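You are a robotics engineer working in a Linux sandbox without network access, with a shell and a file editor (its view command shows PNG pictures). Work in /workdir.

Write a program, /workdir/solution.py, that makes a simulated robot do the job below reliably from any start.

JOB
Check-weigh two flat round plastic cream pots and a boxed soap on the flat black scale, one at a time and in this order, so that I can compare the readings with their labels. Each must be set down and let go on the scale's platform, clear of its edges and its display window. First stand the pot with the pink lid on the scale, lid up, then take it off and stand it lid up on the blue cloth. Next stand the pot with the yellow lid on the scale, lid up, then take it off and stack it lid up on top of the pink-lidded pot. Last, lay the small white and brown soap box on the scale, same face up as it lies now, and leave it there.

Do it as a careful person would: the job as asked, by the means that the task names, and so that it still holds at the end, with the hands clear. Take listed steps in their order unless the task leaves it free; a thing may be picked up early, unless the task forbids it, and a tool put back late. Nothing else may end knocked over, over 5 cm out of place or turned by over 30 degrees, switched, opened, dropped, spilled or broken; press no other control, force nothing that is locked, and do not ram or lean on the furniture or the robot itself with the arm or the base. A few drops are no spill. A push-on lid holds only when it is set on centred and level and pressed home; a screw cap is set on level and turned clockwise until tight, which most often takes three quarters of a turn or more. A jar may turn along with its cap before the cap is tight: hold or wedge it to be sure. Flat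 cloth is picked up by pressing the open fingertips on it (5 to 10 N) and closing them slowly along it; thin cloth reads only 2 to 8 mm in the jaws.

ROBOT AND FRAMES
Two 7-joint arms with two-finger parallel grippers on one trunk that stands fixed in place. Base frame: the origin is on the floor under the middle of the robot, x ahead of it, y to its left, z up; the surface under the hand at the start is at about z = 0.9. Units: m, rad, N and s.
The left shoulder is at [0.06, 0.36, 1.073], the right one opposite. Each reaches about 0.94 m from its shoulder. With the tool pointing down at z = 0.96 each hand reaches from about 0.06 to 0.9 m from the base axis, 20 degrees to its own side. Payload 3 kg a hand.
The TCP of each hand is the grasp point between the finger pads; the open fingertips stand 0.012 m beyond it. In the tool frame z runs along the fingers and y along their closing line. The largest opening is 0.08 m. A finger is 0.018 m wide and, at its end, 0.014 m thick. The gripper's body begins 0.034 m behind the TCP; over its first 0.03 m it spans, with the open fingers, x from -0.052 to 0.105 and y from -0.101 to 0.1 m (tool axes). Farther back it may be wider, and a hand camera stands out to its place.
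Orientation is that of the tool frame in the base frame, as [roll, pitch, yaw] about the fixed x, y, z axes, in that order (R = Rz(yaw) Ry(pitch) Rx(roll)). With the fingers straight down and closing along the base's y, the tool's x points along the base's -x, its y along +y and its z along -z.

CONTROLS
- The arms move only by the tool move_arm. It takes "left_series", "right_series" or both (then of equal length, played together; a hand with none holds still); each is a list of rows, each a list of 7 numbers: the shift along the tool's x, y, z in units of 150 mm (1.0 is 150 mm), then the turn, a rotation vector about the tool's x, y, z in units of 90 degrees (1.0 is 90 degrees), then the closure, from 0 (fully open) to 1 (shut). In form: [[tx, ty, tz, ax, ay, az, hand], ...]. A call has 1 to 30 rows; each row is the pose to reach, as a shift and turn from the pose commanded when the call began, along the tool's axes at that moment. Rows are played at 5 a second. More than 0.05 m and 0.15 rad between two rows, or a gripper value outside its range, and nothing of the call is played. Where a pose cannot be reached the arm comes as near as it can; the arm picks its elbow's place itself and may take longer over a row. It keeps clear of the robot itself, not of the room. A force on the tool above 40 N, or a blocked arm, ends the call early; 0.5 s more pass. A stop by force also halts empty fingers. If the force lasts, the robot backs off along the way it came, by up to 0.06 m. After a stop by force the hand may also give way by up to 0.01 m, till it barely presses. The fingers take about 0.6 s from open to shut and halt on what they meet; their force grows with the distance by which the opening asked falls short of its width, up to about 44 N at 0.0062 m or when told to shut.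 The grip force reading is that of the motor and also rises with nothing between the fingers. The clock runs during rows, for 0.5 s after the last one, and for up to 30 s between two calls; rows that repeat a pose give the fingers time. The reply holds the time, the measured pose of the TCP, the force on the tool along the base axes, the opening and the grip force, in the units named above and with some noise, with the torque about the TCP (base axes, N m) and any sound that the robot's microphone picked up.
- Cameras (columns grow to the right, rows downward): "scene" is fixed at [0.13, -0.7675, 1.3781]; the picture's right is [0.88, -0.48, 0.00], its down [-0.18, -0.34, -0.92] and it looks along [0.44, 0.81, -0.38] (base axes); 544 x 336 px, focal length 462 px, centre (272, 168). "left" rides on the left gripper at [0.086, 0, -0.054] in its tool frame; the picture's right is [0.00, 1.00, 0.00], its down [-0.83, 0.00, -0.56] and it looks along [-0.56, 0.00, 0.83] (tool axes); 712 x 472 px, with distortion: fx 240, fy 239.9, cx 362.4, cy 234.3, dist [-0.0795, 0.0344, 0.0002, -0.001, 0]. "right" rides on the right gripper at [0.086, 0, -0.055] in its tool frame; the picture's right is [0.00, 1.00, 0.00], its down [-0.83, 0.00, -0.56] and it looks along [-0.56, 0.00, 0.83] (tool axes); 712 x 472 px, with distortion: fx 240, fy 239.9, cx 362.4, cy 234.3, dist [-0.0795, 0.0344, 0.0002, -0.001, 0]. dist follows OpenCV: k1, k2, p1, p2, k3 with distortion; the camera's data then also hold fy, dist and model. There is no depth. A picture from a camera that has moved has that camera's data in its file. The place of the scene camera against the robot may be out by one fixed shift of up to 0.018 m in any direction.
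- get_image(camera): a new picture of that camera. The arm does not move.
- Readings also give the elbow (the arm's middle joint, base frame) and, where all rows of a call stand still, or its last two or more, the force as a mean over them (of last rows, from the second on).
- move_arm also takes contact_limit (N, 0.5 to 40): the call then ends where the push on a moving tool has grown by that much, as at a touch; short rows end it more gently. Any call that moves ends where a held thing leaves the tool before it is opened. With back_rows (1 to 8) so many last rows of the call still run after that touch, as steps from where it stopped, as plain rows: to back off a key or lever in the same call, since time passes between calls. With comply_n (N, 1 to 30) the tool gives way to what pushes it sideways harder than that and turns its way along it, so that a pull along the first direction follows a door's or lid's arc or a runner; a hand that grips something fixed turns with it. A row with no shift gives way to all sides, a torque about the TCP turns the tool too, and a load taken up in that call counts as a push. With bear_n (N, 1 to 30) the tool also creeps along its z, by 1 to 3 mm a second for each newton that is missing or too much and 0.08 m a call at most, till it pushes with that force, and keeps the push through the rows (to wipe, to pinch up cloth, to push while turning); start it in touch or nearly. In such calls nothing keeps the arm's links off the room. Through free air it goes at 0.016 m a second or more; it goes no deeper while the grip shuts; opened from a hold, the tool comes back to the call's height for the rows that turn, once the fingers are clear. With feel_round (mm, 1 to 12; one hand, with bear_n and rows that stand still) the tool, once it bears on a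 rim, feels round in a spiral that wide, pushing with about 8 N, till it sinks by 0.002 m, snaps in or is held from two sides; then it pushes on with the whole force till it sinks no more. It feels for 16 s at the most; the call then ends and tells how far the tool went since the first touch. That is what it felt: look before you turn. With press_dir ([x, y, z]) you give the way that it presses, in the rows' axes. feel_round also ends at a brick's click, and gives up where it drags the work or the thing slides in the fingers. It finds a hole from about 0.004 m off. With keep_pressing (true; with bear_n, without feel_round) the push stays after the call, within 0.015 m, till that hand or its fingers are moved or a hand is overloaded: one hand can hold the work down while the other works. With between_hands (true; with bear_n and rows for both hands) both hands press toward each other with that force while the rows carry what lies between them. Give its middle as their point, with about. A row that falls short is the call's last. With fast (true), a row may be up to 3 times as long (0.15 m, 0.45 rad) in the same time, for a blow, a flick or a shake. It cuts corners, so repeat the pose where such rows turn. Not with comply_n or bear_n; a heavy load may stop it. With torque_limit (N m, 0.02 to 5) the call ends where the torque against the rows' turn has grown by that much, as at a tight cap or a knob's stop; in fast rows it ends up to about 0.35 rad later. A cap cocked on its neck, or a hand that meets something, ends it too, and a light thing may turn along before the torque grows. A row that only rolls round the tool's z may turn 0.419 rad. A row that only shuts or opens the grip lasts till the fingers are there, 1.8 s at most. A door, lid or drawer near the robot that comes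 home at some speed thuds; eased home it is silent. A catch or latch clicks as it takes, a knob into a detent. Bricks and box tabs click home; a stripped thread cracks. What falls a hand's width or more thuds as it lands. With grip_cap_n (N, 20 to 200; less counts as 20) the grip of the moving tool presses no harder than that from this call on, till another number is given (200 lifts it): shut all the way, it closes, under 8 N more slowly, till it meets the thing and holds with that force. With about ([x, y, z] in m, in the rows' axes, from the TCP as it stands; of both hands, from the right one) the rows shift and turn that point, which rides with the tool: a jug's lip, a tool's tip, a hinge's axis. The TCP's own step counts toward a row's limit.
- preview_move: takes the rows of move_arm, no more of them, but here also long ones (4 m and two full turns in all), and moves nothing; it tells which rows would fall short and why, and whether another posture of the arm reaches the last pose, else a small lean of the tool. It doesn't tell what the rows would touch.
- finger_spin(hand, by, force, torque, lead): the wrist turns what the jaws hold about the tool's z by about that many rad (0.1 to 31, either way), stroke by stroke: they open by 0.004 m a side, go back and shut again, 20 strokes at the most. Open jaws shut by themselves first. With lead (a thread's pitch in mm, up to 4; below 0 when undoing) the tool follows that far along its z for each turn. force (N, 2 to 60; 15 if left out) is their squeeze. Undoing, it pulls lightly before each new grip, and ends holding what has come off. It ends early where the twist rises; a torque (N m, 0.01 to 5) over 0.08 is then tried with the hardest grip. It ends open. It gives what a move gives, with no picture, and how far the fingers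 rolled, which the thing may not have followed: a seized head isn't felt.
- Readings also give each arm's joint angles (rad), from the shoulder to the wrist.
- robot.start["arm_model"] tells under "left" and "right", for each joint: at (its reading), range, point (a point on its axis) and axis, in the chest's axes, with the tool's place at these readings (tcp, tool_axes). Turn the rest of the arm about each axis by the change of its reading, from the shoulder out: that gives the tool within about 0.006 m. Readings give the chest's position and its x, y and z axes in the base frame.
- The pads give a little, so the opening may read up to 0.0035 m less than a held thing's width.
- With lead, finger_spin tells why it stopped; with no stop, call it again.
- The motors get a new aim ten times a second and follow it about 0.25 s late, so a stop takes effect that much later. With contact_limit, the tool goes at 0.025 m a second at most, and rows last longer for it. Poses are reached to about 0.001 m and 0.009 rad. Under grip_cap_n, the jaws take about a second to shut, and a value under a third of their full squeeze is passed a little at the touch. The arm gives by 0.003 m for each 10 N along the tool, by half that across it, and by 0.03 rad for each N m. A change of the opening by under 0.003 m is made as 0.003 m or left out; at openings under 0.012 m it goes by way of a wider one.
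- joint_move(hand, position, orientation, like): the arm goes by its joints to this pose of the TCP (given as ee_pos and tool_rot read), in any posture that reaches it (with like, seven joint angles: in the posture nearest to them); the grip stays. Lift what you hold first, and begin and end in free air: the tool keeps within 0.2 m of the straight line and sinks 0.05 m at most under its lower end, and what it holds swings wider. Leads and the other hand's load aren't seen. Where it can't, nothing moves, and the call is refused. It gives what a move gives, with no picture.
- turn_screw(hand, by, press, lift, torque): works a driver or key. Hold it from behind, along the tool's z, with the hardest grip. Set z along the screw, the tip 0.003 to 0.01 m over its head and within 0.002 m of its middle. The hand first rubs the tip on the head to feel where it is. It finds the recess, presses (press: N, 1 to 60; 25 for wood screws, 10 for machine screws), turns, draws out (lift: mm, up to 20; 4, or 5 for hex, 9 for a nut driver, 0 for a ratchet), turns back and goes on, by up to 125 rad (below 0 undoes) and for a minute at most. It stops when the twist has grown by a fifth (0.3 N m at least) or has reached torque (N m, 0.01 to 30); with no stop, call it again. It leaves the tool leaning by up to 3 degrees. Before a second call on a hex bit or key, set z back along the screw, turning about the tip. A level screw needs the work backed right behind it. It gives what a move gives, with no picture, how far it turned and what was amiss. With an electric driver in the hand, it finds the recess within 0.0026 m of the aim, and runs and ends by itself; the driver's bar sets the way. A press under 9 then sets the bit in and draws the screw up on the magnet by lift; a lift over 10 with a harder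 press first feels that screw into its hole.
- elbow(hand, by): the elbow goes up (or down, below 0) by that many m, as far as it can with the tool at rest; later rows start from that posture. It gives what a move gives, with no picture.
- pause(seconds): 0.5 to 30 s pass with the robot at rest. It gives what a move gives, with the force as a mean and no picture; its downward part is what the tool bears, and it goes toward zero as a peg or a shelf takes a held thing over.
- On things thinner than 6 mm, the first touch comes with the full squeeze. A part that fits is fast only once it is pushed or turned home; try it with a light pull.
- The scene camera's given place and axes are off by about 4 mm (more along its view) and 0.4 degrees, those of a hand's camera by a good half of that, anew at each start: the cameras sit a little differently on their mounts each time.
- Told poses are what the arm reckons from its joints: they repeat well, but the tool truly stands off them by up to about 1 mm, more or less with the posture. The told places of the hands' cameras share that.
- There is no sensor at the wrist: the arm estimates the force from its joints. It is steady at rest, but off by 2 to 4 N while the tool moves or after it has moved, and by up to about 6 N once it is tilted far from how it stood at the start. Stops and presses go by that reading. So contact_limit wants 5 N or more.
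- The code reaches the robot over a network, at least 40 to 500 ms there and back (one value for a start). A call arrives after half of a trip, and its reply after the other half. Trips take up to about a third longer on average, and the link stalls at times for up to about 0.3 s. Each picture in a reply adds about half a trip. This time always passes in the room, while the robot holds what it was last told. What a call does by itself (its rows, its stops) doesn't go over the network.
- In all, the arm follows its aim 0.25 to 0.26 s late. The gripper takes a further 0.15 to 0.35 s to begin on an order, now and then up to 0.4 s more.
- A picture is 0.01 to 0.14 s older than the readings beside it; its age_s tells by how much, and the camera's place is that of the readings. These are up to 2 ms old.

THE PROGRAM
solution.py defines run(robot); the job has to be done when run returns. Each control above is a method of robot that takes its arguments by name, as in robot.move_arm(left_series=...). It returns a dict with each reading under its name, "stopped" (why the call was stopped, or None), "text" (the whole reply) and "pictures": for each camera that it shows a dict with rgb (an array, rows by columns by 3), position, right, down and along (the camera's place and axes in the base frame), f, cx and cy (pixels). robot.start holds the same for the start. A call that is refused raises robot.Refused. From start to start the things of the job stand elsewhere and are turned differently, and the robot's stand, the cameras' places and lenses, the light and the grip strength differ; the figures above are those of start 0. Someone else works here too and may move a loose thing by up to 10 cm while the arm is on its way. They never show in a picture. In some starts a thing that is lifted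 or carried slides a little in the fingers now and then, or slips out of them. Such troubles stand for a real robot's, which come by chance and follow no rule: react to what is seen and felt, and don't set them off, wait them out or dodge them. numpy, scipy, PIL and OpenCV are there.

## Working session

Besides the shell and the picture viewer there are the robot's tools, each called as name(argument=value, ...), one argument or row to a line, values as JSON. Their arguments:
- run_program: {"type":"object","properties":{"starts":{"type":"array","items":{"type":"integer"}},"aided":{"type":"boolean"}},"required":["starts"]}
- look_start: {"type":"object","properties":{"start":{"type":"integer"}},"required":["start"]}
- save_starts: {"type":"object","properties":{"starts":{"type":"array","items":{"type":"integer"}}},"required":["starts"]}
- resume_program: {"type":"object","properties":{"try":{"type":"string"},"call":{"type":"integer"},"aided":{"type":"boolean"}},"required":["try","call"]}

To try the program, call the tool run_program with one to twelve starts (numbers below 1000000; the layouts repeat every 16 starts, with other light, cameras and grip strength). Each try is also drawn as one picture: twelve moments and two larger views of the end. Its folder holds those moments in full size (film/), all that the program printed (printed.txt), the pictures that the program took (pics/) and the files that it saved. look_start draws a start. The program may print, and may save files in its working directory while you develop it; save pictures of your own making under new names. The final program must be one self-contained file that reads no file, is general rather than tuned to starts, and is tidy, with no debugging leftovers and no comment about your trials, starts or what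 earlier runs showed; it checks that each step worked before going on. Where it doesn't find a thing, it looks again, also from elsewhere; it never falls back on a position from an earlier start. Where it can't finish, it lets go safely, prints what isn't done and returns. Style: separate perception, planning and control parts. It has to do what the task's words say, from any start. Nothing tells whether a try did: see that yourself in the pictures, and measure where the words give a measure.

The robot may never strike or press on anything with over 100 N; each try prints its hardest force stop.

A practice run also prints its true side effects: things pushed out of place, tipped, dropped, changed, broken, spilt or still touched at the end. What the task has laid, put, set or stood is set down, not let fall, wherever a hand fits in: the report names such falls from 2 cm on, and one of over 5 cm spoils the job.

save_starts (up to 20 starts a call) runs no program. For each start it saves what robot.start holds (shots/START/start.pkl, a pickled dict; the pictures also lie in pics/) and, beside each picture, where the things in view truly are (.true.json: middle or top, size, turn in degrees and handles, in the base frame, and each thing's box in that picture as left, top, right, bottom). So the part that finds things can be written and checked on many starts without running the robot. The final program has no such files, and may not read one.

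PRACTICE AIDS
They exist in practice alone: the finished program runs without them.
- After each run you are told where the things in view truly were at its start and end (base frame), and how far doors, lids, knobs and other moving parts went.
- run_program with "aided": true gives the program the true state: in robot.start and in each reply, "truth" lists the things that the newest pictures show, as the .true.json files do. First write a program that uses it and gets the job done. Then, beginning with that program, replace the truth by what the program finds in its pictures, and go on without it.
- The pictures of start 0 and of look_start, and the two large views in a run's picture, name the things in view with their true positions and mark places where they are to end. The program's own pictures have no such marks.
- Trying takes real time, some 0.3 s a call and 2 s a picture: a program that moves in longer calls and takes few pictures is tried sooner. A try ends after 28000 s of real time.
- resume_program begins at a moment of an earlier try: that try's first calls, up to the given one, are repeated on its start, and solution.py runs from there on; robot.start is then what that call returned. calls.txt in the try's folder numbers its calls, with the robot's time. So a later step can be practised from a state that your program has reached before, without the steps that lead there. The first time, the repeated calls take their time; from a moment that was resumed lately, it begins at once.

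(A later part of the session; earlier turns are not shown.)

run_program(
  starts=[1,6,8,11],
  aided=true,
)

```text
start 1: the program ran to its end; ended at 343 s after 201 calls; force stops 0; side effects: none; picture: runs/014_start1/film.png
truly, at the start (base frame, m): face cream jar middle [0.44, -0.2, 0.925], turned -90.0 degrees; bathroom scale pan top [0.475, 0.105, 0.924], turned -90.0 degrees; blue cleaning cloth middle [0.735, -0.44, 0.903], its own corners [[0.627, -0.308, 0.909], [0.602, -0.54, 0.903], [0.837, -0.562, 0.905], [0.86, -0.335, 0.904]], 100% lying open; small cream jar middle [0.48, -0.34, 0.925], turned -90.0 degrees; soap box middle [0.496, 0.324, 0.917], turned -114.0 degrees; dryer switch middle [0.733, 0.11, 0.957], slid to -0.0 (shut 0.0, open 0.012); lid middle [0.48, -0.34, 0.948], turned -90.0 degrees; sapphire ring middle [0.688, 0.313, 0.906], turned -50.0 degrees; ring dish middle [0.68, 0.33, 0.909], turned -90.0 degrees; hair dryer middle [0.726, 0.065, 0.931], turned -90.0 degrees; gold band ring middle [0.675, 0.344, 0.906], turned -50.0 degrees; bathroom scale middle [0.457, 0.105, 0.912], turned -90.0 degrees; lid middle [0.44, -0.2, 0.948], turned -90.0 degrees; cleaner start key middle [0.759, 0.458, 0.97], slid to -0.0 (shut 0.0, open 0.002); dryer cord middle [0.894, 0.139, 0.929]; cleaner lid middle [0.827, 0.5, 1.01], turned to -0.0 degrees (shut 0.0, open 100.0)
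truly, at the end (base frame, m): face cream jar middle [0.734, -0.44, 0.929], turned -89.0 degrees; bathroom scale pan top [0.475, 0.105, 0.924], turned -90.0 degrees; blue cleaning cloth middle [0.735, -0.44, 0.903], its own corners [[0.627, -0.308, 0.909], [0.602, -0.54, 0.903], [0.837, -0.562, 0.905], [0.86, -0.335, 0.904]], 100% lying open; small cream jar middle [0.736, -0.438, 0.981], turned -90.0 degrees; soap box middle [0.48, 0.106, 0.941], turned -180.0 degrees; gold bangle middle [0.65, 0.5, 0.902], turned -50.0 degrees; lid middle [0.736, -0.438, 1.005], turned -90.0 degrees; tumbler middle [0.66, 0.66, 0.946], turned -90.0 degrees; lid middle [0.734, -0.44, 0.952], turned -89.0 degrees; cleaner start key middle [0.759, 0.458, 0.97], slid to -0.0 (shut 0.0, open 0.002); gold band ring middle [0.675, 0.344, 0.906], turned -50.0 degrees; ring dish middle [0.68, 0.33, 0.909], turned -90.0 degrees
truly, parts that move: dryer switch slides from 0 (shut) to 12 (open) mm: -0 at the start, -0 to -0 on the way, -0 at the end; cleaner start key slides from 0 (shut) to 2 (open) mm: -0 at the start, -0 to -0 on the way, -0 at the end; cleaner lid turns from 0 (shut) to 100 (open) degrees: -0 at the start, -0 to -0 on the way, -0 at the end; top dressing drawer slides from 0 (shut) to 420 (open) mm: 0 at the start, 0 to 0 on the way, 0 at the end; spray bottle trigger turns from 0 (shut) to 20 (open) degrees: -0 at the start, -0 to -0 on the way, -0 at the end
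mode a
Done: find the scale, the cloth and the pots.
belief pink-lidded pot [ 0.093 -0.013]
Done: weigh the pink-lidded pot.
cloth belief [-0.08   0.005]
belief pink-lidded pot [-0.027  0.064]
The pink-lidded pot is not well placed on the blue cloth; taking it again.
Done: stand the pink-lidded pot on the blue cloth.
scale belief [-0.03   0.094]
belief yellow-lidded pot [ 0.057 -0.012]
Done: weigh the yellow-lidded pot.
belief yellow-lidded pot [0.062 0.038]
base belief [-0.063 -0.034]
The yellow-lidded pot did not get to the pink-lidded pot in the fingers; looking again.
Done: stack the yellow-lidded pot on the pink-lidded one.
belief soap box [0.017 0.022]
Done: lay the soap box on the scale.
Done: check the stack once more.

start 6: the program ran to its end; ended at 386 s after 204 calls; force stops 0; side effects: none; picture: runs/014_start6/film.png
truly, at the start (base frame, m): face cream jar middle [0.49, -0.2, 0.925], turned -90.0 degrees; bathroom scale pan top [0.525, 0.105, 0.924], turned -90.0 degrees; blue cleaning cloth middle [0.785, -0.44, 0.903], its own corners [[0.677, -0.308, 0.909], [0.652, -0.54, 0.903], [0.887, -0.562, 0.905], [0.91, -0.335, 0.904]], 100% lying open; small cream jar middle [0.53, -0.34, 0.925], turned -90.0 degrees; soap box middle [0.503, 0.359, 0.917], turned -173.0 degrees; lid middle [0.53, -0.34, 0.948], turned -90.0 degrees; bathroom scale middle [0.507, 0.105, 0.912], turned -90.0 degrees; lid middle [0.49, -0.2, 0.948], turned -90.0 degrees; dryer switch middle [0.783, 0.11, 0.957], slid to -0.0 (shut 0.0, open 0.012); hair dryer middle [0.776, 0.065, 0.931], turned -90.0 degrees; sapphire ring middle [0.738, 0.313, 0.906], turned -50.0 degrees; ring dish middle [0.73, 0.33, 0.909], turned -90.0 degrees; gold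 band ring middle [0.725, 0.344, 0.906], turned -50.0 degrees; orange toothbrush middle [0.766, -0.126, 0.904], turned 65.0 degrees
truly, at the end (base frame, m): face cream jar middle [0.784, -0.439, 0.928], turned -91.0 degrees; bathroom scale pan top [0.525, 0.105, 0.924], turned -90.0 degrees; blue cleaning cloth middle [0.785, -0.44, 0.903], its own corners [[0.677, -0.308, 0.909], [0.652, -0.54, 0.903], [0.887, -0.562, 0.905], [0.91, -0.335, 0.904]], 100% lying open; small cream jar middle [0.785, -0.441, 0.981], turned -91.0 degrees; soap box middle [0.523, 0.105, 0.941], turned -180.0 degrees; gold bangle middle [0.7, 0.5, 0.902], turned -50.0 degrees; tumbler middle [0.71, 0.66, 0.946], turned -90.0 degrees; lid middle [0.786, -0.441, 1.005], turned -91.0 degrees
truly, parts that move: dryer switch slides from 0 (shut) to 12 (open) mm: -0 at the start, -0 to -0 on the way, -0 at the end; top dressing drawer slides from 0 (shut) to 420 (open) mm: 0 at the start, 0 to 0 on the way, 0 at the end; cleaner start key slides from 0 (shut) to 2 (open) mm: -0 at the start, -0 to -0 on the way, -0 at the end; spray bottle trigger turns from 0 (shut) to 20 (open) degrees: -0 at the start, -0 to -0 on the way, -0 at the end; cleaner lid turns from 0 (shut) to 100 (open) degrees: -0 at the start, -0 to -0 on the way, -0 at the end; second dressing drawer slides from 0 (shut) to 420 (open) mm: 0 at the start, 0 to 0 on the way, 0 at the end
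mode a
Done: find the scale, the cloth and the pots.
belief pink-lidded pot [ 0.093 -0.013]
Done: weigh the pink-lidded pot.
cloth belief [-0.08   0.005]
belief pink-lidded pot [-0.027  0.064]
The pink-lidded pot is not well placed on the blue cloth; taking it again.
Done: stand the pink-lidded pot on the blue cloth.
scale belief [-0.03   0.094]
belief yellow-lidded pot [ 0.057 -0.012]
Done: weigh the yellow-lidded pot.
belief yellow-lidded pot [0.062 0.038]
base belief [-0.063 -0.034]
The yellow-lidded pot did not get to the pink-lidded pot in the fingers; looking again.
Done: stack the yellow-lidded pot on the pink-lidded one.
belief soap box [0.017 0.022]
Done: lay the soap box on the scale.
Done: check the stack once more.

start 8: the program ran to its end; ended at 341 s after 199 calls; force stops 0; side effects: none; picture: runs/014_start8/film.png
truly, at the start (base frame, m): face cream jar middle [0.49, -0.15, 0.925], turned -90.0 degrees; bathroom scale pan top [0.525, 0.155, 0.924], turned -90.0 degrees; blue cleaning cloth middle [0.785, -0.39, 0.903], its own corners [[0.677, -0.258, 0.909], [0.652, -0.49, 0.903], [0.887, -0.512, 0.905], [0.91, -0.285, 0.904]], 100% lying open; small cream jar middle [0.53, -0.29, 0.925], turned -90.0 degrees; soap box middle [0.516, 0.428, 0.917], turned 32.0 degrees; lid middle [0.53, -0.29, 0.948], turned -90.0 degrees; bathroom scale middle [0.507, 0.155, 0.912], turned -90.0 degrees; lid middle [0.49, -0.15, 0.948], turned -90.0 degrees; dryer switch middle [0.783, 0.16, 0.957], slid to -0.0 (shut 0.0, open 0.012); sapphire ring middle [0.738, 0.363, 0.906], turned -50.0 degrees; ring dish middle [0.73, 0.38, 0.909], turned -90.0 degrees; gold band ring middle [0.725, 0.394, 0.906], turned -50.0 degrees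; hair dryer middle [0.776, 0.115, 0.931], turned -90.0 degrees; comb middle [0.79, -0.145, 0.902], turned -38.0 degrees; orange toothbrush middle [0.766, -0.076, 0.904], turned 65.0 degrees; cleaner start key middle [0.809, 0.508, 0.97], slid to -0.0 (shut 0.0, open 0.002)
truly, at the end (base frame, m): face cream jar middle [0.784, -0.389, 0.928], turned -89.0 degrees; bathroom scale pan top [0.525, 0.155, 0.924], turned -90.0 degrees; blue cleaning cloth middle [0.785, -0.39, 0.903], its own corners [[0.677, -0.258, 0.909], [0.652, -0.49, 0.903], [0.887, -0.512, 0.905], [0.91, -0.285, 0.904]], 100% lying open; small cream jar middle [0.785, -0.389, 0.981], turned -91.0 degrees; soap box middle [0.525, 0.154, 0.941], turned 0.0 degrees; lid middle [0.785, -0.389, 1.005], turned -91.0 degrees; gold bangle middle [0.7, 0.55, 0.902], turned -50.0 degrees; lid middle [0.784, -0.389, 0.952], turned -89.0 degrees
truly, parts that move: dryer switch slides from 0 (shut) to 12 (open) mm: -0 at the start, -0 to -0 on the way, -0 at the end; cleaner start key slides from 0 (shut) to 2 (open) mm: -0 at the start, -0 to -0 on the way, -0 at the end; spray bottle trigger turns from 0 (shut) to 20 (open) degrees: -0 at the start, -0 to -0 on the way, -0 at the end; cleaner lid turns from 0 (shut) to 100 (open) degrees: -0 at the start, -0 to -0 on the way, -0 at the end
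mode a
Done: find the scale, the cloth and the pots.
belief pink-lidded pot [ 0.093 -0.013]
Done: weigh the pink-lidded pot.
cloth belief [-0.08   0.005]
belief pink-lidded pot [-0.027  0.064]
The pink-lidded pot is not well placed on the blue cloth; taking it again.
Done: stand the pink-lidded pot on the blue cloth.
scale belief [-0.03   0.094]
belief yellow-lidded pot [ 0.057 -0.012]
Done: weigh the yellow-lidded pot.
belief yellow-lidded pot [0.062 0.038]
base belief [-0.063 -0.034]
The yellow-lidded pot did not get to the pink-lidded pot in the fingers; looking again.
Done: stack the yellow-lidded pot on the pink-lidded one.
belief soap box [0.017 0.022]
Done: lay the soap box on the scale.
Done: check the stack once more.

start 11: the program ran to its end; ended at 347 s after 198 calls; force stops 0; side effects: none; picture: runs/014_start11/film.png
truly, at the start (base frame, m): face cream jar middle [0.54, -0.1, 0.925], turned -90.0 degrees; bathroom scale pan top [0.575, 0.205, 0.924], turned -90.0 degrees; blue cleaning cloth middle [0.835, -0.34, 0.903], its own corners [[0.727, -0.208, 0.909], [0.702, -0.44, 0.903], [0.937, -0.462, 0.905], [0.96, -0.235, 0.904]], 100% lying open; small cream jar middle [0.58, -0.24, 0.925], turned -90.0 degrees; soap box middle [0.604, 0.478, 0.917], turned -163.0 degrees; bathroom scale middle [0.557, 0.205, 0.912], turned -90.0 degrees; lid middle [0.58, -0.24, 0.948], turned -90.0 degrees; lid middle [0.54, -0.1, 0.948], turned -90.0 degrees; dryer switch middle [0.833, 0.21, 0.957], slid to -0.0 (shut 0.0, open 0.012); sapphire ring middle [0.788, 0.413, 0.906], turned -50.0 degrees; ring dish middle [0.78, 0.43, 0.909], turned -90.0 degrees; gold band ring middle [0.775, 0.444, 0.906], turned -50.0 degrees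; hair dryer middle [0.826, 0.165, 0.931], turned -90.0 degrees
truly, at the end (base frame, m): face cream jar middle [0.812, -0.34, 0.928], turned -89.0 degrees; bathroom scale pan top [0.575, 0.205, 0.924], turned -90.0 degrees; blue cleaning cloth middle [0.835, -0.34, 0.903], its own corners [[0.727, -0.208, 0.909], [0.702, -0.44, 0.903], [0.937, -0.462, 0.905], [0.96, -0.235, 0.904]], 100% lying open; small cream jar middle [0.814, -0.34, 0.981], turned -91.0 degrees; soap box middle [0.576, 0.207, 0.941], turned -180.0 degrees; lid middle [0.814, -0.34, 1.005], turned -91.0 degrees
truly, parts that move: dryer switch slides from 0 (shut) to 12 (open) mm: -0 at the start, -0 to -0 on the way, -0 at the end; top dressing drawer slides from 0 (shut) to 420 (open) mm: 0 at the start, 0 to 0 on the way, 0 at the end; spray bottle trigger turns from 0 (shut) to 20 (open) degrees: -0 at the start, -0 to -0 on the way, -0 at the end; cleaner start key slides from 0 (shut) to 2 (open) mm: -0 at the start, -0 to -0 on the way, -0 at the end; cleaner lid turns from 0 (shut) to 100 (open) degrees: -0 at the start, -0 to -0 on the way, -0 at the end
mode a
Done: find the scale, the cloth and the pots.
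belief pink-lidded pot [ 0.093 -0.013]
Done: weigh the pink-lidded pot.
cloth belief [-0.08   0.005]
belief pink-lidded pot [-0.027  0.064]
The pink-lidded pot is not well placed on the blue cloth; taking it again.
Done: stand the pink-lidded pot on the blue cloth.
scale belief [-0.03   0.094]
belief yellow-lidded pot [ 0.057 -0.012]
Done: weigh the yellow-lidded pot.
belief yellow-lidded pot [0.062 0.038]
base belief [-0.063 -0.034]
The yellow-lidded pot did not get to the pink-lidded pot in the fingers; looking again.
Done: stack the yellow-lidded pot on the pink-lidded one.
belief soap box [0.017 0.022]
Done: lay the soap box on the scale.
Done: check the stack once more.
```

```bash
cd /workdir && ls && cat build.sh && wc -l src/*.py && cat src/a_head.py src/b_perc.py
```

```text
build.sh
collect.py
data.py
ev10.pkl
ev10.py
ev10b.py
ev2.py
ev3.py
ev4.py
ev5.py
ev6.py
ev7.py
ev8.pkl
ev8.py
ev8b.py
ev8c.py
ev9.py
ev_lid.py
final.py
geo.py
mont.py
perc.py
pics
runs
scan.py
scan2.py
shots
soapmean.npz
solution.py
src
src_v1
start0
#!/bin/sh
# usage: build.sh [extra files]
cd /workdir; cat src/a_head.py src/b_perc.py src/c_plan.py src/d_ctrl.py src/e_job.py > final.py; cat final.py "$@" > solution.py; python3 -c "import ast;ast.parse(open('solution.py').read())"
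   68 src/a_head.py
  350 src/b_perc.py
  154 src/c_plan.py
  143 src/d_ctrl.py
  255 src/e_job.py
   40 src/t_move.py
   28 src/t_soap.py
   33 src/t_soapdata.py
   28 src/z_log.py
 1099 total
"""Check-weigh two cream pots and a boxed soap, one at a time, on the flat black scale.

The right hand handles the pots and the left hand the soap. Each thing is found with the
hand's own camera, carried low, set down by touch and looked at again before the next step.
Lengths are in metres and angles in radians; places are in the base frame.
"""
from dataclasses import dataclass, replace

import cv2
import numpy as np
from scipy.optimize import least_squares, minimize
from scipy.spatial.transform import Rotation

# ======================================================================================
# The things of the job
# ======================================================================================

COUNTER_Z = 0.9
CLOTH_Z = COUNTER_Z + 0.0035
SCALE_Z = COUNTER_Z + 0.024
SCALE_HALF = 0.15               # half the side of the square platform
DISPLAY_OFFSET = 0.108          # from the scale's middle to the middle of its display
DISPLAY_HALF = (0.012, 0.031)
LID_RADIUS = 0.036
LID_RIM_RADIUS = 0.035          # of the lid's top face
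SOAP_HALF = (0.046, 0.031)


@dataclass(frozen=True)
class Thing:
    name: str
    hand: str
    height: float
    radius: float               # of a circle round its outline
    openings: tuple             # least and greatest of the jaws round it
    grip_height: float          # of the TCP over its foot; on a pot that is under the lid
    tint: tuple = None          # weights of log red, green and blue that pick out a lid
    label_radius: float = None  # of the round label inside the lid's coloured ring

    @property
    def is_pot(self):
        return self.tint is not None


PINK = Thing("pink-lidded pot", "right", 0.053, LID_RADIUS, (0.058, 0.069), 0.028, (1.5, -2.55, 1.05), 0.0222)
YELLOW = Thing("yellow-lidded pot", "right", 0.053, LID_RADIUS, (0.058, 0.069), 0.028, (-0.8, 1.6, -0.8), 0.0247)
SOAP = Thing("soap box", "left", 0.034, float(np.hypot(*SOAP_HALF)), (0.056, 0.073), 0.02)


def turn(points, yaw):
    """Turn 2D points about the origin."""
    c, s = np.cos(yaw), np.sin(yaw)
    return np.asarray(points, float) @ np.array([[c, s], [-s, c]])


def at_height(xy, z):
    xy = np.asarray(xy, float)
    return np.concatenate([xy, np.full(xy.shape[:-1] + (1,), z)], axis=-1)


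def distance(a, b):
    return np.linalg.norm(np.subtract(a, b), axis=-1)


def wrap(angle, period):
    return (angle + period / 2) % period - period / 2


# ======================================================================================
# Perception: from one picture to places in the base frame
# ======================================================================================

LEAN_COST = 0.08                # taken off a match's score for each squared radian of lean


@dataclass
class View:
    """A picture with the place and the axes (right, down, along) of its camera."""
    picture: dict
    origin: np.ndarray
    axes: np.ndarray

    def corrected(self, error):
        """The same view with the camera shifted and turned in its own axes."""
        return View(self.picture, self.origin + error[:3] @ self.axes,
                    Rotation.from_rotvec(error[3:]).as_matrix() @ self.axes)

    def channel(self, weights):
        """A mix of the log colours; weights that sum to zero leave out light and shade."""
        rgb = cv2.GaussianBlur(np.asarray(self.picture["rgb"], np.float32), (0, 0), 0.7)
        return np.log(rgb + 12.0) @ np.asarray(weights, np.float32)

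    def sample(self, image, points):
        """The image's values at a 2D array of 3D points, NaN where they are out of view."""
        p = self.picture
        local = (points - self.origin) @ self.axes.T
        depth = np.maximum(local[..., 2], 1e-3)
        x, y = local[..., 0] / depth, local[..., 1] / depth
        k1, k2, p1, p2, k3 = p.get("dist", np.zeros(5))
        r2 = x * x + y * y
        gain = 1 + r2 * (k1 + r2 * (k2 + r2 * k3))
        col = p["cx"] - 0.5 + p["f"] * (x * gain + 2 * p1 * x * y + p2 * (r2 + 2 * x * x))
        row = p["cy"] - 0.5 + p.get("fy", p["f"]) * (y * gain + 2 * p2 * x * y + p1 * (r2 + 2 * y * y))
        seen = (r2 < 4) & (col >= 0) & (row >= 0) & (col <= image.shape[1] - 1) & (row <= image.shape[0] - 1)
        maps = [np.where(seen, m, 0).astype(np.float32) for m in (col, row)]
        return np.where(seen, cv2.remap(image, *maps, cv2.INTER_LINEAR), np.float32("nan"))

    def overview(self, z, step):
        """A grid over the part of the level plane at z that the camera sees well."""
        height = self.origin[2] - z
        middle = self.origin[:2] + self.axes[2, :2] * height
        half = np.clip(1.3 * height, 0.1, 0.5)
        return middle + grid((half, half), step)


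@dataclass
class Sighting:
    """A thing's top face, with its middle at `top`; the distance comes from its size in the picture."""
    view: View
    top: np.ndarray
    yaw: float = 0.0
    score: float = 0.0
    lean: tuple = (0.0, 0.0)    # rotation vector about the base's x and y

    @property
    def slack(self):
        """By how much the height may be out."""
        return 0.004 + 0.1 * distance(self.top, self.view.origin)

    def xy_at(self, z):
        """Where the line of sight to the thing meets the level plane at z."""
        ray = self.top - self.view.origin
        return (self.view.origin + ray * (z - self.view.origin[2]) / ray[2])[:2]

    def sample(self, image, points):
        """The image's values at points of the face, given along its own axes."""
        plane = Rotation.from_rotvec([*self.lean, 0]).as_matrix()[:, :2]
        return self.view.sample(image, self.top + turn(points, self.yaw) @ plane.T)

    def lies_between(self, lowest, highest):
        """False for a look-alike whose size would put it under the counter or up in the air."""
        return lowest - self.slack < self.top[2] < highest + self.slack


def grid(half, step):
    u, v = (np.arange(-round(h / step), round(h / step) + 1) * step for h in half)
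    return np.stack(np.meshgrid(u, v), axis=-1)


def inside(margin, softness):
    """Goes smoothly from 0 to 1 as the margin becomes positive."""
    return 0.5 + 0.5 * np.tanh(margin / softness)


def correlation(values, pattern):
    """How well sampled values follow a pattern; -1 where too few of them are in view."""
    seen = np.isfinite(values)
    if seen.mean() < 0.85 or values[seen].std() < 1e-6:
        return -1.0
    return np.corrcoef(values[seen], pattern[seen])[0, 1]


def best(sightings):
    return max(sightings, key=lambda s: s.score, default=None)


def match_pattern(view, image, pattern, z, step, yaws, noise, count):
    """The best few (xy, yaw) of a flat pattern on the plane at z, by normalised correlation."""
    places = view.overview(z, step)
    plane = view.sample(image, at_height(places, z))
    kernel = ((pattern - pattern.mean()) / (pattern.std() * pattern.size)).astype(np.float32)
    window, size = pattern.shape[::-1], plane.shape[::-1]
    pivot, apart = (np.array(size) - 1) / 2, min(window) // 2
    layers = np.dstack([np.nan_to_num(plane), np.isfinite(plane)]).astype(np.float32)
    peaks = []
    for yaw in yaws:
        warp = cv2.getRotationMatrix2D(tuple(pivot), np.degrees(yaw), 1.0)
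        values, seen = cv2.split(cv2.warpAffine(layers, warp, size))
        variance = cv2.blur(values * values, window) - cv2.blur(values, window) ** 2
        score = cv2.filter2D(values, -1, kernel) / np.sqrt(np.maximum(variance, 0) + noise ** 2)
        score[cv2.blur(seen, window, borderType=cv2.BORDER_CONSTANT) < 0.85] = -1
        for _ in range(count):
            _, peak, _, cell = cv2.minMaxLoc(score)
            peaks.append((peak, places.mean(axis=(0, 1)) + turn((cell - pivot) * step, yaw), yaw))
            cv2.circle(score, cell, apart, -1.0, thickness=cv2.FILLED)
    matches = []
    for peak, xy, yaw in sorted(peaks, key=lambda p: -p[0]):
        if peak > 0.25 and all(distance(xy, other) > apart * step for other, _ in matches):
            matches.append((xy, yaw))
    return matches[:count]


def refine_pattern(guess, image, pattern, step, level):
    """Polish a match in its plane or, unless it is known to be level there, also in distance and lean."""
    points = grid([(n - 1) / 2 * step for n in pattern.shape[::-1]], step)
    freedoms = 3 if level else 6

    def moved(q):
        q = np.pad(q, (0, 6 - freedoms))
        top = guess.top + (*(q[:2] * step), 0)
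        top += (guess.view.origin - top) * 0.03 * q[3]
        return Sighting(guess.view, top, guess.yaw + 0.05 * q[2], lean=tuple(0.15 * q[4:]))

    def mismatch(q):
        sighting = moved(q)
        return LEAN_COST * np.sum(np.square(sighting.lean)) - correlation(sighting.sample(image, points), pattern)

    simplex = np.vstack([np.zeros(freedoms), np.eye(freedoms)])
    fit = minimize(mismatch, simplex[0], method="Nelder-Mead",
                   options={"initial_simplex": simplex, "xatol": 0.02, "fatol": 1e-4, "maxfev": 100 * freedoms})
    return replace(moved(fit.x), score=-fit.fun)


def ring_edges(view, image, thing, centre):
    """Points on the inner and outer edge of a lid's coloured ring, with their true radii."""
    angles = np.linspace(0, 2 * np.pi, 72, endpoint=False)
    spokes = np.column_stack([np.cos(angles), np.sin(angles)])
    radii = np.arange(0.012, 0.052, 0.0002)
    profiles = view.sample(image, at_height(centre[:2] + spokes[:, None] * radii[:, None], centre[2]))
    on_ring = np.flatnonzero((radii > 0.023) & (radii < 0.036))
    points, true_radii = [], []
    for spoke, profile in zip(spokes, profiles):
        if np.isnan(profile[on_ring]).any():
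            continue
        peak = on_ring[np.argmax(profile[on_ring])]
        if profile[peak] < 0.25:
            continue
        off_ring = np.flatnonzero(profile < 0.5 * profile[peak])
        inner, outer = off_ring[off_ring < peak], off_ring[off_ring > peak]
        if inner.size:
            points.append(centre[:2] + spoke * radii[inner[-1]])
            true_radii.append(thing.label_radius)
        # Toward the camera the lid's skirt, not its top face, forms the outline.
        faces_away = (centre[:2] + spoke * LID_RIM_RADIUS - view.origin[:2]) @ spoke > 0
        if outer.size and faces_away:
            points.append(centre[:2] + spoke * radii[outer[0]])
            true_radii.append(LID_RIM_RADIUS)
    return np.array(points), np.array(true_radii)


def fit_lid(view, image, thing, centre):
    """Fit two concentric circles of known size to the ring's edges."""
    for _ in range(3):
        points, radii = ring_edges(view, image, thing, centre)
        if len(points) < 50:
            return None
        fit = least_squares(lambda q: distance(points, q[:2]) - q[2] * radii, [*centre[:2], 1.0],
                            loss="cauchy", f_scale=0.0007, x_scale=[0.001, 0.001, 0.03])
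        if not 0.6 < fit.x[2] < 1.6:
            return None
        centre = view.origin + (at_height(fit.x[:2], centre[2]) - view.origin) / fit.x[2]
    tolerance = 0.0008 + 0.003 * distance(centre, view.origin)
    return Sighting(view, centre, score=np.sum(np.abs(fit.fun) < tolerance) / 100)


def find_lid(view, thing):
    """Find a pot that stands lid up on the counter, the scale or the other pot."""
    image = view.channel(thing.tint)
    step = 0.003
    radius = np.linalg.norm(grid((0.048, 0.048), step), axis=-1)
    ring = inside(radius - thing.label_radius, 0.002) * inside(LID_RADIUS - radius, 0.002)
    tops = np.array([COUNTER_Z, SCALE_Z, CLOTH_Z + PINK.height]) + thing.height
    found = []
    for z in tops[tops < view.origin[2] - 0.05]:
        for xy, _ in match_pattern(view, np.clip(image, 0, 0.8), ring, z, step, [0.0], noise=0.15, count=2):
            found.append(fit_lid(view, image, thing, at_height(xy, z)))
    return best([s for s in found if s and s.score > 0.7 and s.lies_between(tops[0], tops[-1])])


def lid_shows_under_hand(view, thing, top):
    """Past a held pot the near edge of the lid below shows, and that colour nowhere beside it."""
    offsets = grid((0.09, 0.09), 0.002)
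    radius = np.linalg.norm(offsets, axis=-1)
    back = view.origin[:2] - top[:2]
    toward_camera = offsets @ back / np.linalg.norm(back)
    coloured = view.sample(view.channel(thing.tint), at_height(top[:2] + offsets, top[2])) > 0.35
    edge = (toward_camera > 0.028) & (radius < LID_RADIUS)
    beside = (toward_camera > 0.015) & (radius > 0.056)
    return coloured[edge].mean() > 0.5 and coloured[beside].mean() < 0.04


def soap_print(step):
    """Brownness of the box's top face and its surround: lettering over a band with a bowl."""
    u, v = np.moveaxis(grid(np.add(SOAP_HALF, 0.008), step), -1, 0)

    def box(middle, half_length, half_width):
        return inside(half_length - np.abs(u), 0.002) * inside(half_width - np.abs(v - middle), 0.002)

    def oval(middle, half_length, half_width):
        return inside(half_width * (1 - np.hypot(u / half_length, (v - middle) / half_width)), 0.002)

    band = box(0.0, 0.045, 0.031) * inside(-0.0105 - 0.0015 * np.tanh(u / 0.01) - v, 0.002)
    bowl, oats = oval(-0.008, 0.018, 0.015), oval(-0.0065, 0.016, 0.0065)
    return band * (1 - bowl) + 0.2 * oats + 0.22 * box(0.0115, 0.038, 0.004) + 0.12 * box(0.024, 0.016, 0.003)


def is_soap(sighting, lightness):
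    """The bowl and the lettering have to show: a plain brown bar has neither."""

    def light(middle, half):
        return sighting.sample(lightness, middle + grid(half, 0.001)).mean()

    band = np.max([light((u, -0.02), (0.008, 0.004)) for u in (-0.03, 0.03)])
    bowl = light((0, -0.016), (0.007, 0.003))
    title = light((0, 0.011), (0.036, 0.002))
    white = np.min([light((0, v), (0.036, 0.001)) for v in (0.003, 0.0185)])
    return bowl - band > 0.2 and white - band > 0.2 and white - title > 0.05


def find_soap(view):
    """Find the soap box by the print on its top face: on the counter, on the scale or leaning between the two."""
    brownness, lightness = view.channel((1, 0, -1)), view.channel((0, 0, 1))
    brownness -= np.median(brownness)
    coarse, fine = 0.003, 0.0015
    pattern = soap_print(coarse)
    pattern -= 0.5 * pattern.mean(axis=1, keepdims=True)    # less weight on long straight edges
    tops = (COUNTER_Z + SOAP.height, SCALE_Z + SOAP.height)
    found = []
    for z in tops:
        for xy, yaw in match_pattern(view, brownness, pattern, z, coarse, np.radians(range(0, 360, 10)), 0.05, 3):
            guess = Sighting(view, at_height(xy, z), yaw)
            found.append(refine_pattern(guess, brownness, soap_print(fine), fine, level=False))
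    soap = best([s for s in found if s.score > 0.68 and s.lies_between(*tops) and is_soap(s, lightness)])
    if soap and np.hypot(*soap.lean) > 0.2:                 # then its middle is not under that of its top
        return replace(soap, top=soap.top - np.cross([*soap.lean, 0], [0, 0, SOAP.height / 2]))
    return soap


@dataclass
class Scale:
    middle: np.ndarray
    yaw: float
    display: np.ndarray         # unit vector from the middle to the display, None if not seen

    def depth_inside(self, xy):
        """How far points lie inside the platform's edges; negative outside."""
        return SCALE_HALF - np.abs(turn(np.subtract(xy, self.middle), -self.yaw)).max(axis=-1)

    def clearance(self, xy):
        """Distance to the edges and to the display, or to every place the display could have."""
        sides = turn([(1, 0), (0, 1), (-1, 0), (0, -1)], self.yaw) if self.display is None else [self.display]
        to_display = DISPLAY_OFFSET - DISPLAY_HALF[0] - np.max(np.dot(sides, np.subtract(xy, self.middle)))
        return min(self.depth_inside(xy), to_display)


def find_scale(view):
    """Find the black square, then the side that has the pale display."""
    grey = view.channel((1 / 3, 1 / 3, 1 / 3))
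    image = np.clip((grey - np.percentile(grey, 85)) / 0.3 + 2.7, -1, 1)
    step = 0.005
    outline = inside(np.abs(grid((0.175, 0.175), step)).max(axis=-1) - SCALE_HALF, 0.003)
    matches = match_pattern(view, image, outline, SCALE_Z, step, np.radians(range(-45, 45, 5)), noise=0.2, count=1)
    if not matches:
        return None
    xy, yaw = matches[0]
    sighting = refine_pattern(Sighting(view, at_height(xy, SCALE_Z), yaw), image, outline, step, level=True)
    middle = sighting.top[:2]
    whole = view.sample(grey, at_height(middle + turn(grid((0.155, 0.155), step), sighting.yaw), SCALE_Z))
    if sighting.score < 0.6 or np.isfinite(whole).mean() < 0.98:
        return None
    patch = grid(np.add(DISPLAY_HALF, 0.012), 0.002)
    window = inside((DISPLAY_HALF - np.abs(patch)).min(axis=-1), 0.004)
    likeness = {}
    for side in sighting.yaw + np.arange(4) * np.pi / 2:
        values = view.sample(grey, at_height(middle + turn(patch + (DISPLAY_OFFSET, 0), side), SCALE_Z))
        likeness[side] = correlation(values, window) if np.nanstd(values) > 0.2 else -1.0
    side = max(likeness, key=likeness.get)
    return Scale(middle, sighting.yaw, turn((1, 0), side) if likeness[side] > 0.6 else None)


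@dataclass
class Cloth:
    middle: np.ndarray
    outline: np.ndarray

    def clearance(self, xy):
        """How far a point lies inside the cloth's outline; negative outside."""
        return cv2.pointPolygonTest(self.outline, (float(xy[0]), float(xy[1])), True)


def find_cloth(view):
    """Find the largest blue patch on the counter."""
    grey = view.channel((1 / 3, 1 / 3, 1 / 3))
    blueness = view.channel((-1, 0, 1))
    blueness -= np.median(blueness[(grey >= np.percentile(grey, 65)) & (grey <= np.percentile(grey, 90))])
    step = 0.004
    places = view.overview(CLOTH_Z, step)
    blue = view.sample(blueness, at_height(places, CLOTH_Z)) > 0.17
    blue = cv2.morphologyEx(blue.astype(np.uint8), cv2.MORPH_OPEN, np.ones((5, 5), np.uint8))
    count, labels, stats, _ = cv2.connectedComponentsWithStats(blue)
    areas = stats[1:, cv2.CC_STAT_AREA] * step ** 2
    if count < 2 or not 0.025 < areas.max() < 0.09:
        return None
    outline = cv2.convexHull(places[labels == 1 + np.argmax(areas)].astype(np.float32))
    moments = cv2.moments(outline)
    return Cloth(np.array([moments["m10"], moments["m01"]]) / moments["m00"], outline)


def find_thing(view, thing):
    return find_lid(view, thing) if thing.is_pot else find_soap(view)


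def fit_mount(sightings, z):
    """The camera's mounting error that makes sightings of one lid at height z agree, or None."""
    rays = [s.view.axes @ (s.top - s.view.origin) for s in sightings]

    def residuals(q):
        errors = [q[:3] / 0.003, q[3:6] / 0.006]
        for sighting, ray in zip(sightings, rays):
            view = sighting.view.corrected(q[:6])
            corrected = Sighting(view, view.origin + ray @ view.axes)
            errors.append((corrected.xy_at(z) - q[6:]) / 0.0005)
        return np.concatenate(errors)

    fit = least_squares(residuals, np.r_[np.zeros(6), sightings[-1].xy_at(z)], x_scale=0.001)
    return fit.x[:6] if np.sum(fit.fun ** 2) < 40 else None
```

```bash
cd /workdir && cat src/c_plan.py src/d_ctrl.py
```

```text
# ======================================================================================
# Planning: what stands where, how to grip it, where it goes and along which way
# ======================================================================================

COUNTER, CLOTH, PINK_LID = "the counter", "the blue cloth", "the pink-lidded pot"
SCALE, SCALE_EDGE = "the scale", "the scale's edge"
SUPPORTS = {PINK: (SCALE, CLOTH, COUNTER),                  # what each thing may rest on, the highest first
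            YELLOW: (PINK_LID, SCALE, CLOTH, COUNTER),
            SOAP: (SCALE, SCALE_EDGE, COUNTER)}

FINGERTIP = 0.012               # from the TCP to the fingers' ends
LEAST_OVERLAP = 0.006           # of the fingers' ends with a thing that they are to lift
HOVER = 0.055                   # of the TCP over a thing's top for a close look
TRAVEL_Z = 1.08                 # at which an empty hand crosses the counter
OVERLOOK_Z = 1.2                # from which a hand's camera sees the whole scale or cloth
CARRY_CLEARANCE = 0.022         # under a carried thing; leaves room for it to slide in the fingers
STACK_TOLERANCE = 0.006
YAW_RANGE = {"left": (-1.9, 1.5), "right": (-0.9, 1.9)}
REST = {"left": (0.40, 0.52, 1.2), "right": (0.42, -0.3, 1.2)}
SURVEY = {"left": [(0.42, 0.25, 1.27), (0.40, 0.45, 1.24), (0.55, 0.33, 1.24), (0.36, 0.13, 1.27)],
          "right": [(0.48, -0.28, 1.27), (0.62, -0.36, 1.24), (0.36, -0.36, 1.27), (0.45, 0.0, 1.24)]}


@dataclass
class Pose:
    xy: np.ndarray
    foot: float                 # height of the thing's underside
    yaw: float
    support: str                # None if it rests on something unknown


class Reach:
    """Where an arm gets to with its fingers pointing down."""

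    def __init__(self, start, side):
        model = start["arm_model"][side]
        shoulder, elbow, wrist = (np.array(model["point"][joint]) for joint in (1, 3, 4))
        self.shoulder = np.array(start["chest position"]) + shoulder @ np.array(start["chest axes"])
        self.span = 0.972 * (distance(shoulder, elbow) + distance(elbow, wrist))
        hand = model["tcp"] - wrist
        self.drop = hand @ model["tool_axes"][2]
        self.lead = np.sqrt(hand @ hand - self.drop ** 2)

    def nearest(self, point):
        """The point itself, or the one at its height that is just in reach."""
        offset = np.subtract(point[:2], self.shoulder[:2])
        limit = self.lead + np.sqrt(self.span ** 2 - (point[2] + self.drop - self.shoulder[2]) ** 2)
        return at_height(self.shoulder[:2] + offset * min(1.0, limit / np.linalg.norm(offset)), point[2])


class Layout:
    """Where everything was last seen."""

    def __init__(self):
        self.scale = None
        self.cloth = None
        self.poses = {}

    def level(self, support):
        if support == PINK_LID:
            return self.poses[PINK].foot + PINK.height
        return {COUNTER: COUNTER_Z, CLOTH: CLOTH_Z, SCALE: SCALE_Z, SCALE_EDGE: SCALE_Z - 0.01}[support]

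    def covers(self, support, xy):
        if support == PINK_LID:
            return distance(xy, self.poses[PINK].xy) < LID_RADIUS
        if support == SCALE:
            return self.scale.depth_inside(xy) > 0
        if support == SCALE_EDGE:
            return self.scale.depth_inside(xy) > -SOAP.radius
        return support == COUNTER or self.cloth.clearance(xy) > 0

    def record(self, thing, sighting):
        """Stand a sighted thing on the support that fits both its place and its apparent size."""
        for support in SUPPORTS[thing]:
            top = self.level(support) + thing.height
            if sighting.lies_between(top, top) and self.covers(support, sighting.xy_at(top)):
                break
        else:
            support, top = None, sighting.top[2]
        self.poses[thing] = Pose(sighting.xy_at(top), top - thing.height, sighting.yaw, support)
        return self.poses[thing]

    def is_placed(self, thing, support):
        """Does the thing stand well on the support, with room to spare all round?"""
        pose = self.poses[thing]
        if pose.support != support:
            return False
        if support == PINK_LID:
            return distance(pose.xy, self.poses[PINK].xy) < STACK_TOLERANCE
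        surface = self.scale if support == SCALE else self.cloth
        return surface.clearance(pose.xy) > thing.radius + 0.01

    def skyline(self, points, margin, without):
        """The height of whatever known thing lies within the margin of each point."""
        tops = np.where(self.scale.depth_inside(points) > -margin, SCALE_Z, COUNTER_Z)
        for thing, pose in self.poses.items():
            if thing is not without:
                near = distance(points, pose.xy) < thing.radius + margin
                tops = np.where(near, np.maximum(tops, pose.foot + thing.height), tops)
        return tops


def plan_search(side, reach, near):
    """Places to look from: round the place where a thing is expected, if any, then all over that arm's side."""
    offsets = [] if near is None else [(-0.05, 0), (-0.11, -0.05), (0.03, -0.03)]
    spots = [at_height(near + offset, OVERLOOK_Z) for offset in offsets] + SURVEY[side]
    return [reach.nearest(spot) for spot in spots]


def plan_hover(layout, thing):
    pose = layout.poses[thing]
    return at_height(pose.xy, pose.foot + thing.height + HOVER)


def plan_spot(layout, support, reach):
    """The middle of the cloth or of the scale's free area, or as near to it as the arm gets."""
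    if support == CLOTH:
        middle = layout.cloth.middle
    elif layout.scale.display is None:
        middle = layout.scale.middle
    else:
        middle = layout.scale.middle - 0.02 * layout.scale.display
    return reach.nearest(at_height(middle, TRAVEL_Z))[:2]


def plan_grasp(layout, thing, present_yaw):
    """The TCP and yaw at which the open fingers get deepest round the thing without landing on another."""
    pose = layout.poses[thing]
    if thing.is_pot:
        yaws = [0.0, 0.4, -0.4, 0.8, -0.8, 1.2, 1.6, 1.9]
    else:
        yaws = sorted(wrap(pose.yaw, np.pi) + np.pi * np.array([-1, 0, 1]), key=lambda y: abs(y - present_yaw))
    lowest, highest = YAW_RANGE[thing.hand]
    fingers = [(x, side * y) for x in (-0.009, 0.009) for y in (0.04, 0.058) for side in (-1, 1)]

    def height(yaw):
        below = layout.skyline(pose.xy + turn(fingers, yaw), 0.005, thing).max()
        return max(pose.foot + thing.grip_height, below + FINGERTIP + 0.002)

    yaw = min((y for y in yaws if lowest <= y <= highest), key=height)
    return at_height(pose.xy, height(yaw)), yaw


def plan_carry(layout, thing, start_xy, end_xy, end_level):
    """Places of a carried thing's underside: a straight, low way that rises over what is in it."""
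    count = int(distance(start_xy, end_xy) / 0.02) + 2
    points = np.linspace(start_xy, end_xy, count)
    needed = np.maximum(layout.skyline(points, 0.075, thing), SCALE_Z)
    needed[-1] = max(needed[-1], end_level)
    ramps = needed[None, :] - 0.7 * distance(points[:, None], points[None, :])
    return np.column_stack([points, ramps.max(axis=1) + CARRY_CLEARANCE])


# ======================================================================================
# Control: one arm with its gripper and camera
# ======================================================================================

GRIP_FORCE = 20                 # N
LIGHT_TOUCH, FIRM_TOUCH = 5, 8  # N
ROWS_PER_CALL = 22
TURN_PER_ROW = 0.12

# Way covered in one row of 0.2 s.
FREE_STEP = 0.04
CARRY_STEP = 0.025
LIFT_STEP = 0.012
TOUCH_STEP = 0.002


class Unfinished(Exception):
    """The job cannot go on."""


def fingers_down(yaw):
    return Rotation.from_euler("xyz", [np.pi, 0, np.pi + yaw])


class Arm:
    def __init__(self, robot, side):
        self.robot, self.side = robot, side
        self.reply = robot.start
        self.closure = 0.0
        self.reach = Reach(robot.start, side)
        picture, to_tool = robot.start["pictures"][side], self.rotation.inv()
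        self.camera_place = to_tool.apply(picture["position"] - self.tcp)
        self.camera_axes = to_tool.apply([picture[axis] for axis in ("right", "down", "along")])
        self.camera_error = np.zeros(6)

    @property
    def tcp(self):
        return np.array(self.reply[f"{self.side}_ee_pos"])

    @property
    def rotation(self):
        return Rotation.from_euler("xyz", self.reply[f"{self.side}_tool_rot"])

    @property
    def yaw(self):
        return wrap(self.reply[f"{self.side}_tool_rot"][2] - np.pi, 2 * np.pi)

    @property
    def opening(self):
        return self.reply[f"{self.side}_gripper_width"]

    @property
    def is_empty(self):
        """Have the closing fingers met each other?"""
        return self.opening < 0.01

    def wait(self, seconds):
        self.reply = self.robot.pause(seconds=seconds)

    def look(self):
        """A new picture, posed from the TCP so that it shares the fingers' frame."""
        self.wait(0.5)
        picture = self.robot.get_image(camera=self.side)["pictures"][self.side]
        view = View(picture, self.tcp + self.rotation.apply(self.camera_place), self.rotation.apply(self.camera_axes))
        return view.corrected(self.camera_error)

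    def play(self, rows, **options):
        self.reply = self.robot.move_arm(**{f"{self.side}_series": rows}, **options)
        return not self.reply["stopped"]

    def follow(self, waypoints, yaw, step, **options):
        """Pass through the waypoints while turning to the yaw; False if the move was stopped."""
        corners = np.vstack([self.tcp, waypoints])
        lengths = np.r_[0, np.cumsum(distance(corners[1:], corners[:-1]))]
        count = int(max(lengths[-1] / step, abs(yaw - self.yaw) / TURN_PER_ROW)) + 1
        stations = np.linspace(0, lengths[-1], count + 1)[1:]
        points = np.column_stack([np.interp(stations, lengths, axis) for axis in corners.T])
        yaws = np.linspace(self.yaw, yaw, count + 1)[1:]
        for part in np.array_split(np.arange(count), -(-count // ROWS_PER_CALL)):
            to_tool = self.rotation.inv()
            rows = [[*(to_tool.apply(points[i] - self.tcp) / 0.15).tolist(),
                     *((to_tool * fingers_down(yaws[i])).as_rotvec() / (np.pi / 2)).tolist(),
                     self.closure] for i in part]
            if not self.play(rows, **options):
                return False
        return True

    def settle(self, point, yaw):
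        """Take out what is left of the error after a longer move; False if the arm can't."""
        for _ in range(3):
            if distance(self.tcp, point) < 0.0012 and abs(self.yaw - yaw) < 0.02:
                return True
            if not self.follow([point], yaw, LIFT_STEP):
                return False
        return distance(self.tcp, point) < 0.003 and abs(self.yaw - yaw) < 0.05

    def travel(self, point, yaw=0.0):
        """Move the empty hand, by way of a safe height unless the place is close by."""
        point = np.asarray(point, float)
        way = [point]
        if distance(self.tcp[:2], point[:2]) > 0.03:
            way = [at_height(p[:2], max(p[2], TRAVEL_Z)) for p in (self.tcp, point)] + way
        if not self.follow(way, yaw, FREE_STEP):
            raise Unfinished(f"the {self.side} arm was stopped on its way: {self.reply['stopped']}")

    def rest(self):
        if distance(self.tcp, REST[self.side]) > 0.02:
            self.travel(REST[self.side])

    def rise(self, z):
        """Go straight up; False if the move was stopped."""
        return z <= self.tcp[2] or self.follow([at_height(self.tcp[:2], z)], self.yaw, LIFT_STEP)

    def lower(self, point, expected_z=-np.inf):
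        """Go slowly down to the point or to a touch; True at a touch.

        The force reading wanders, so a touch above expected_z counts only once a firmer push gets no lower.
        """
        yaw, before, limit = self.yaw, np.inf, LIGHT_TOUCH
        for _ in range(6):
            if self.follow([point], yaw, TOUCH_STEP, contact_limit=limit):
                return False
            overloaded = "passed its limit" in self.reply["stopped"]
            if overloaded or self.tcp[2] < expected_z + 0.003 or before - self.tcp[2] < 0.001:
                break
            before, limit = self.tcp[2], FIRM_TOUCH
        return True

    def set_grip(self, closure):
        self.closure = closure
        self.play([[0.0] * 6 + [closure]] * 2, grip_cap_n=GRIP_FORCE)

    def holds(self, thing):
        return self.closure > 0 and thing.openings[0] < self.opening < thing.openings[1]

    def release(self):
        for _ in range(3):
            self.set_grip(0.0)
            if self.opening > 0.078:
                return
        raise Unfinished(f"the {self.side} gripper does not open")
```

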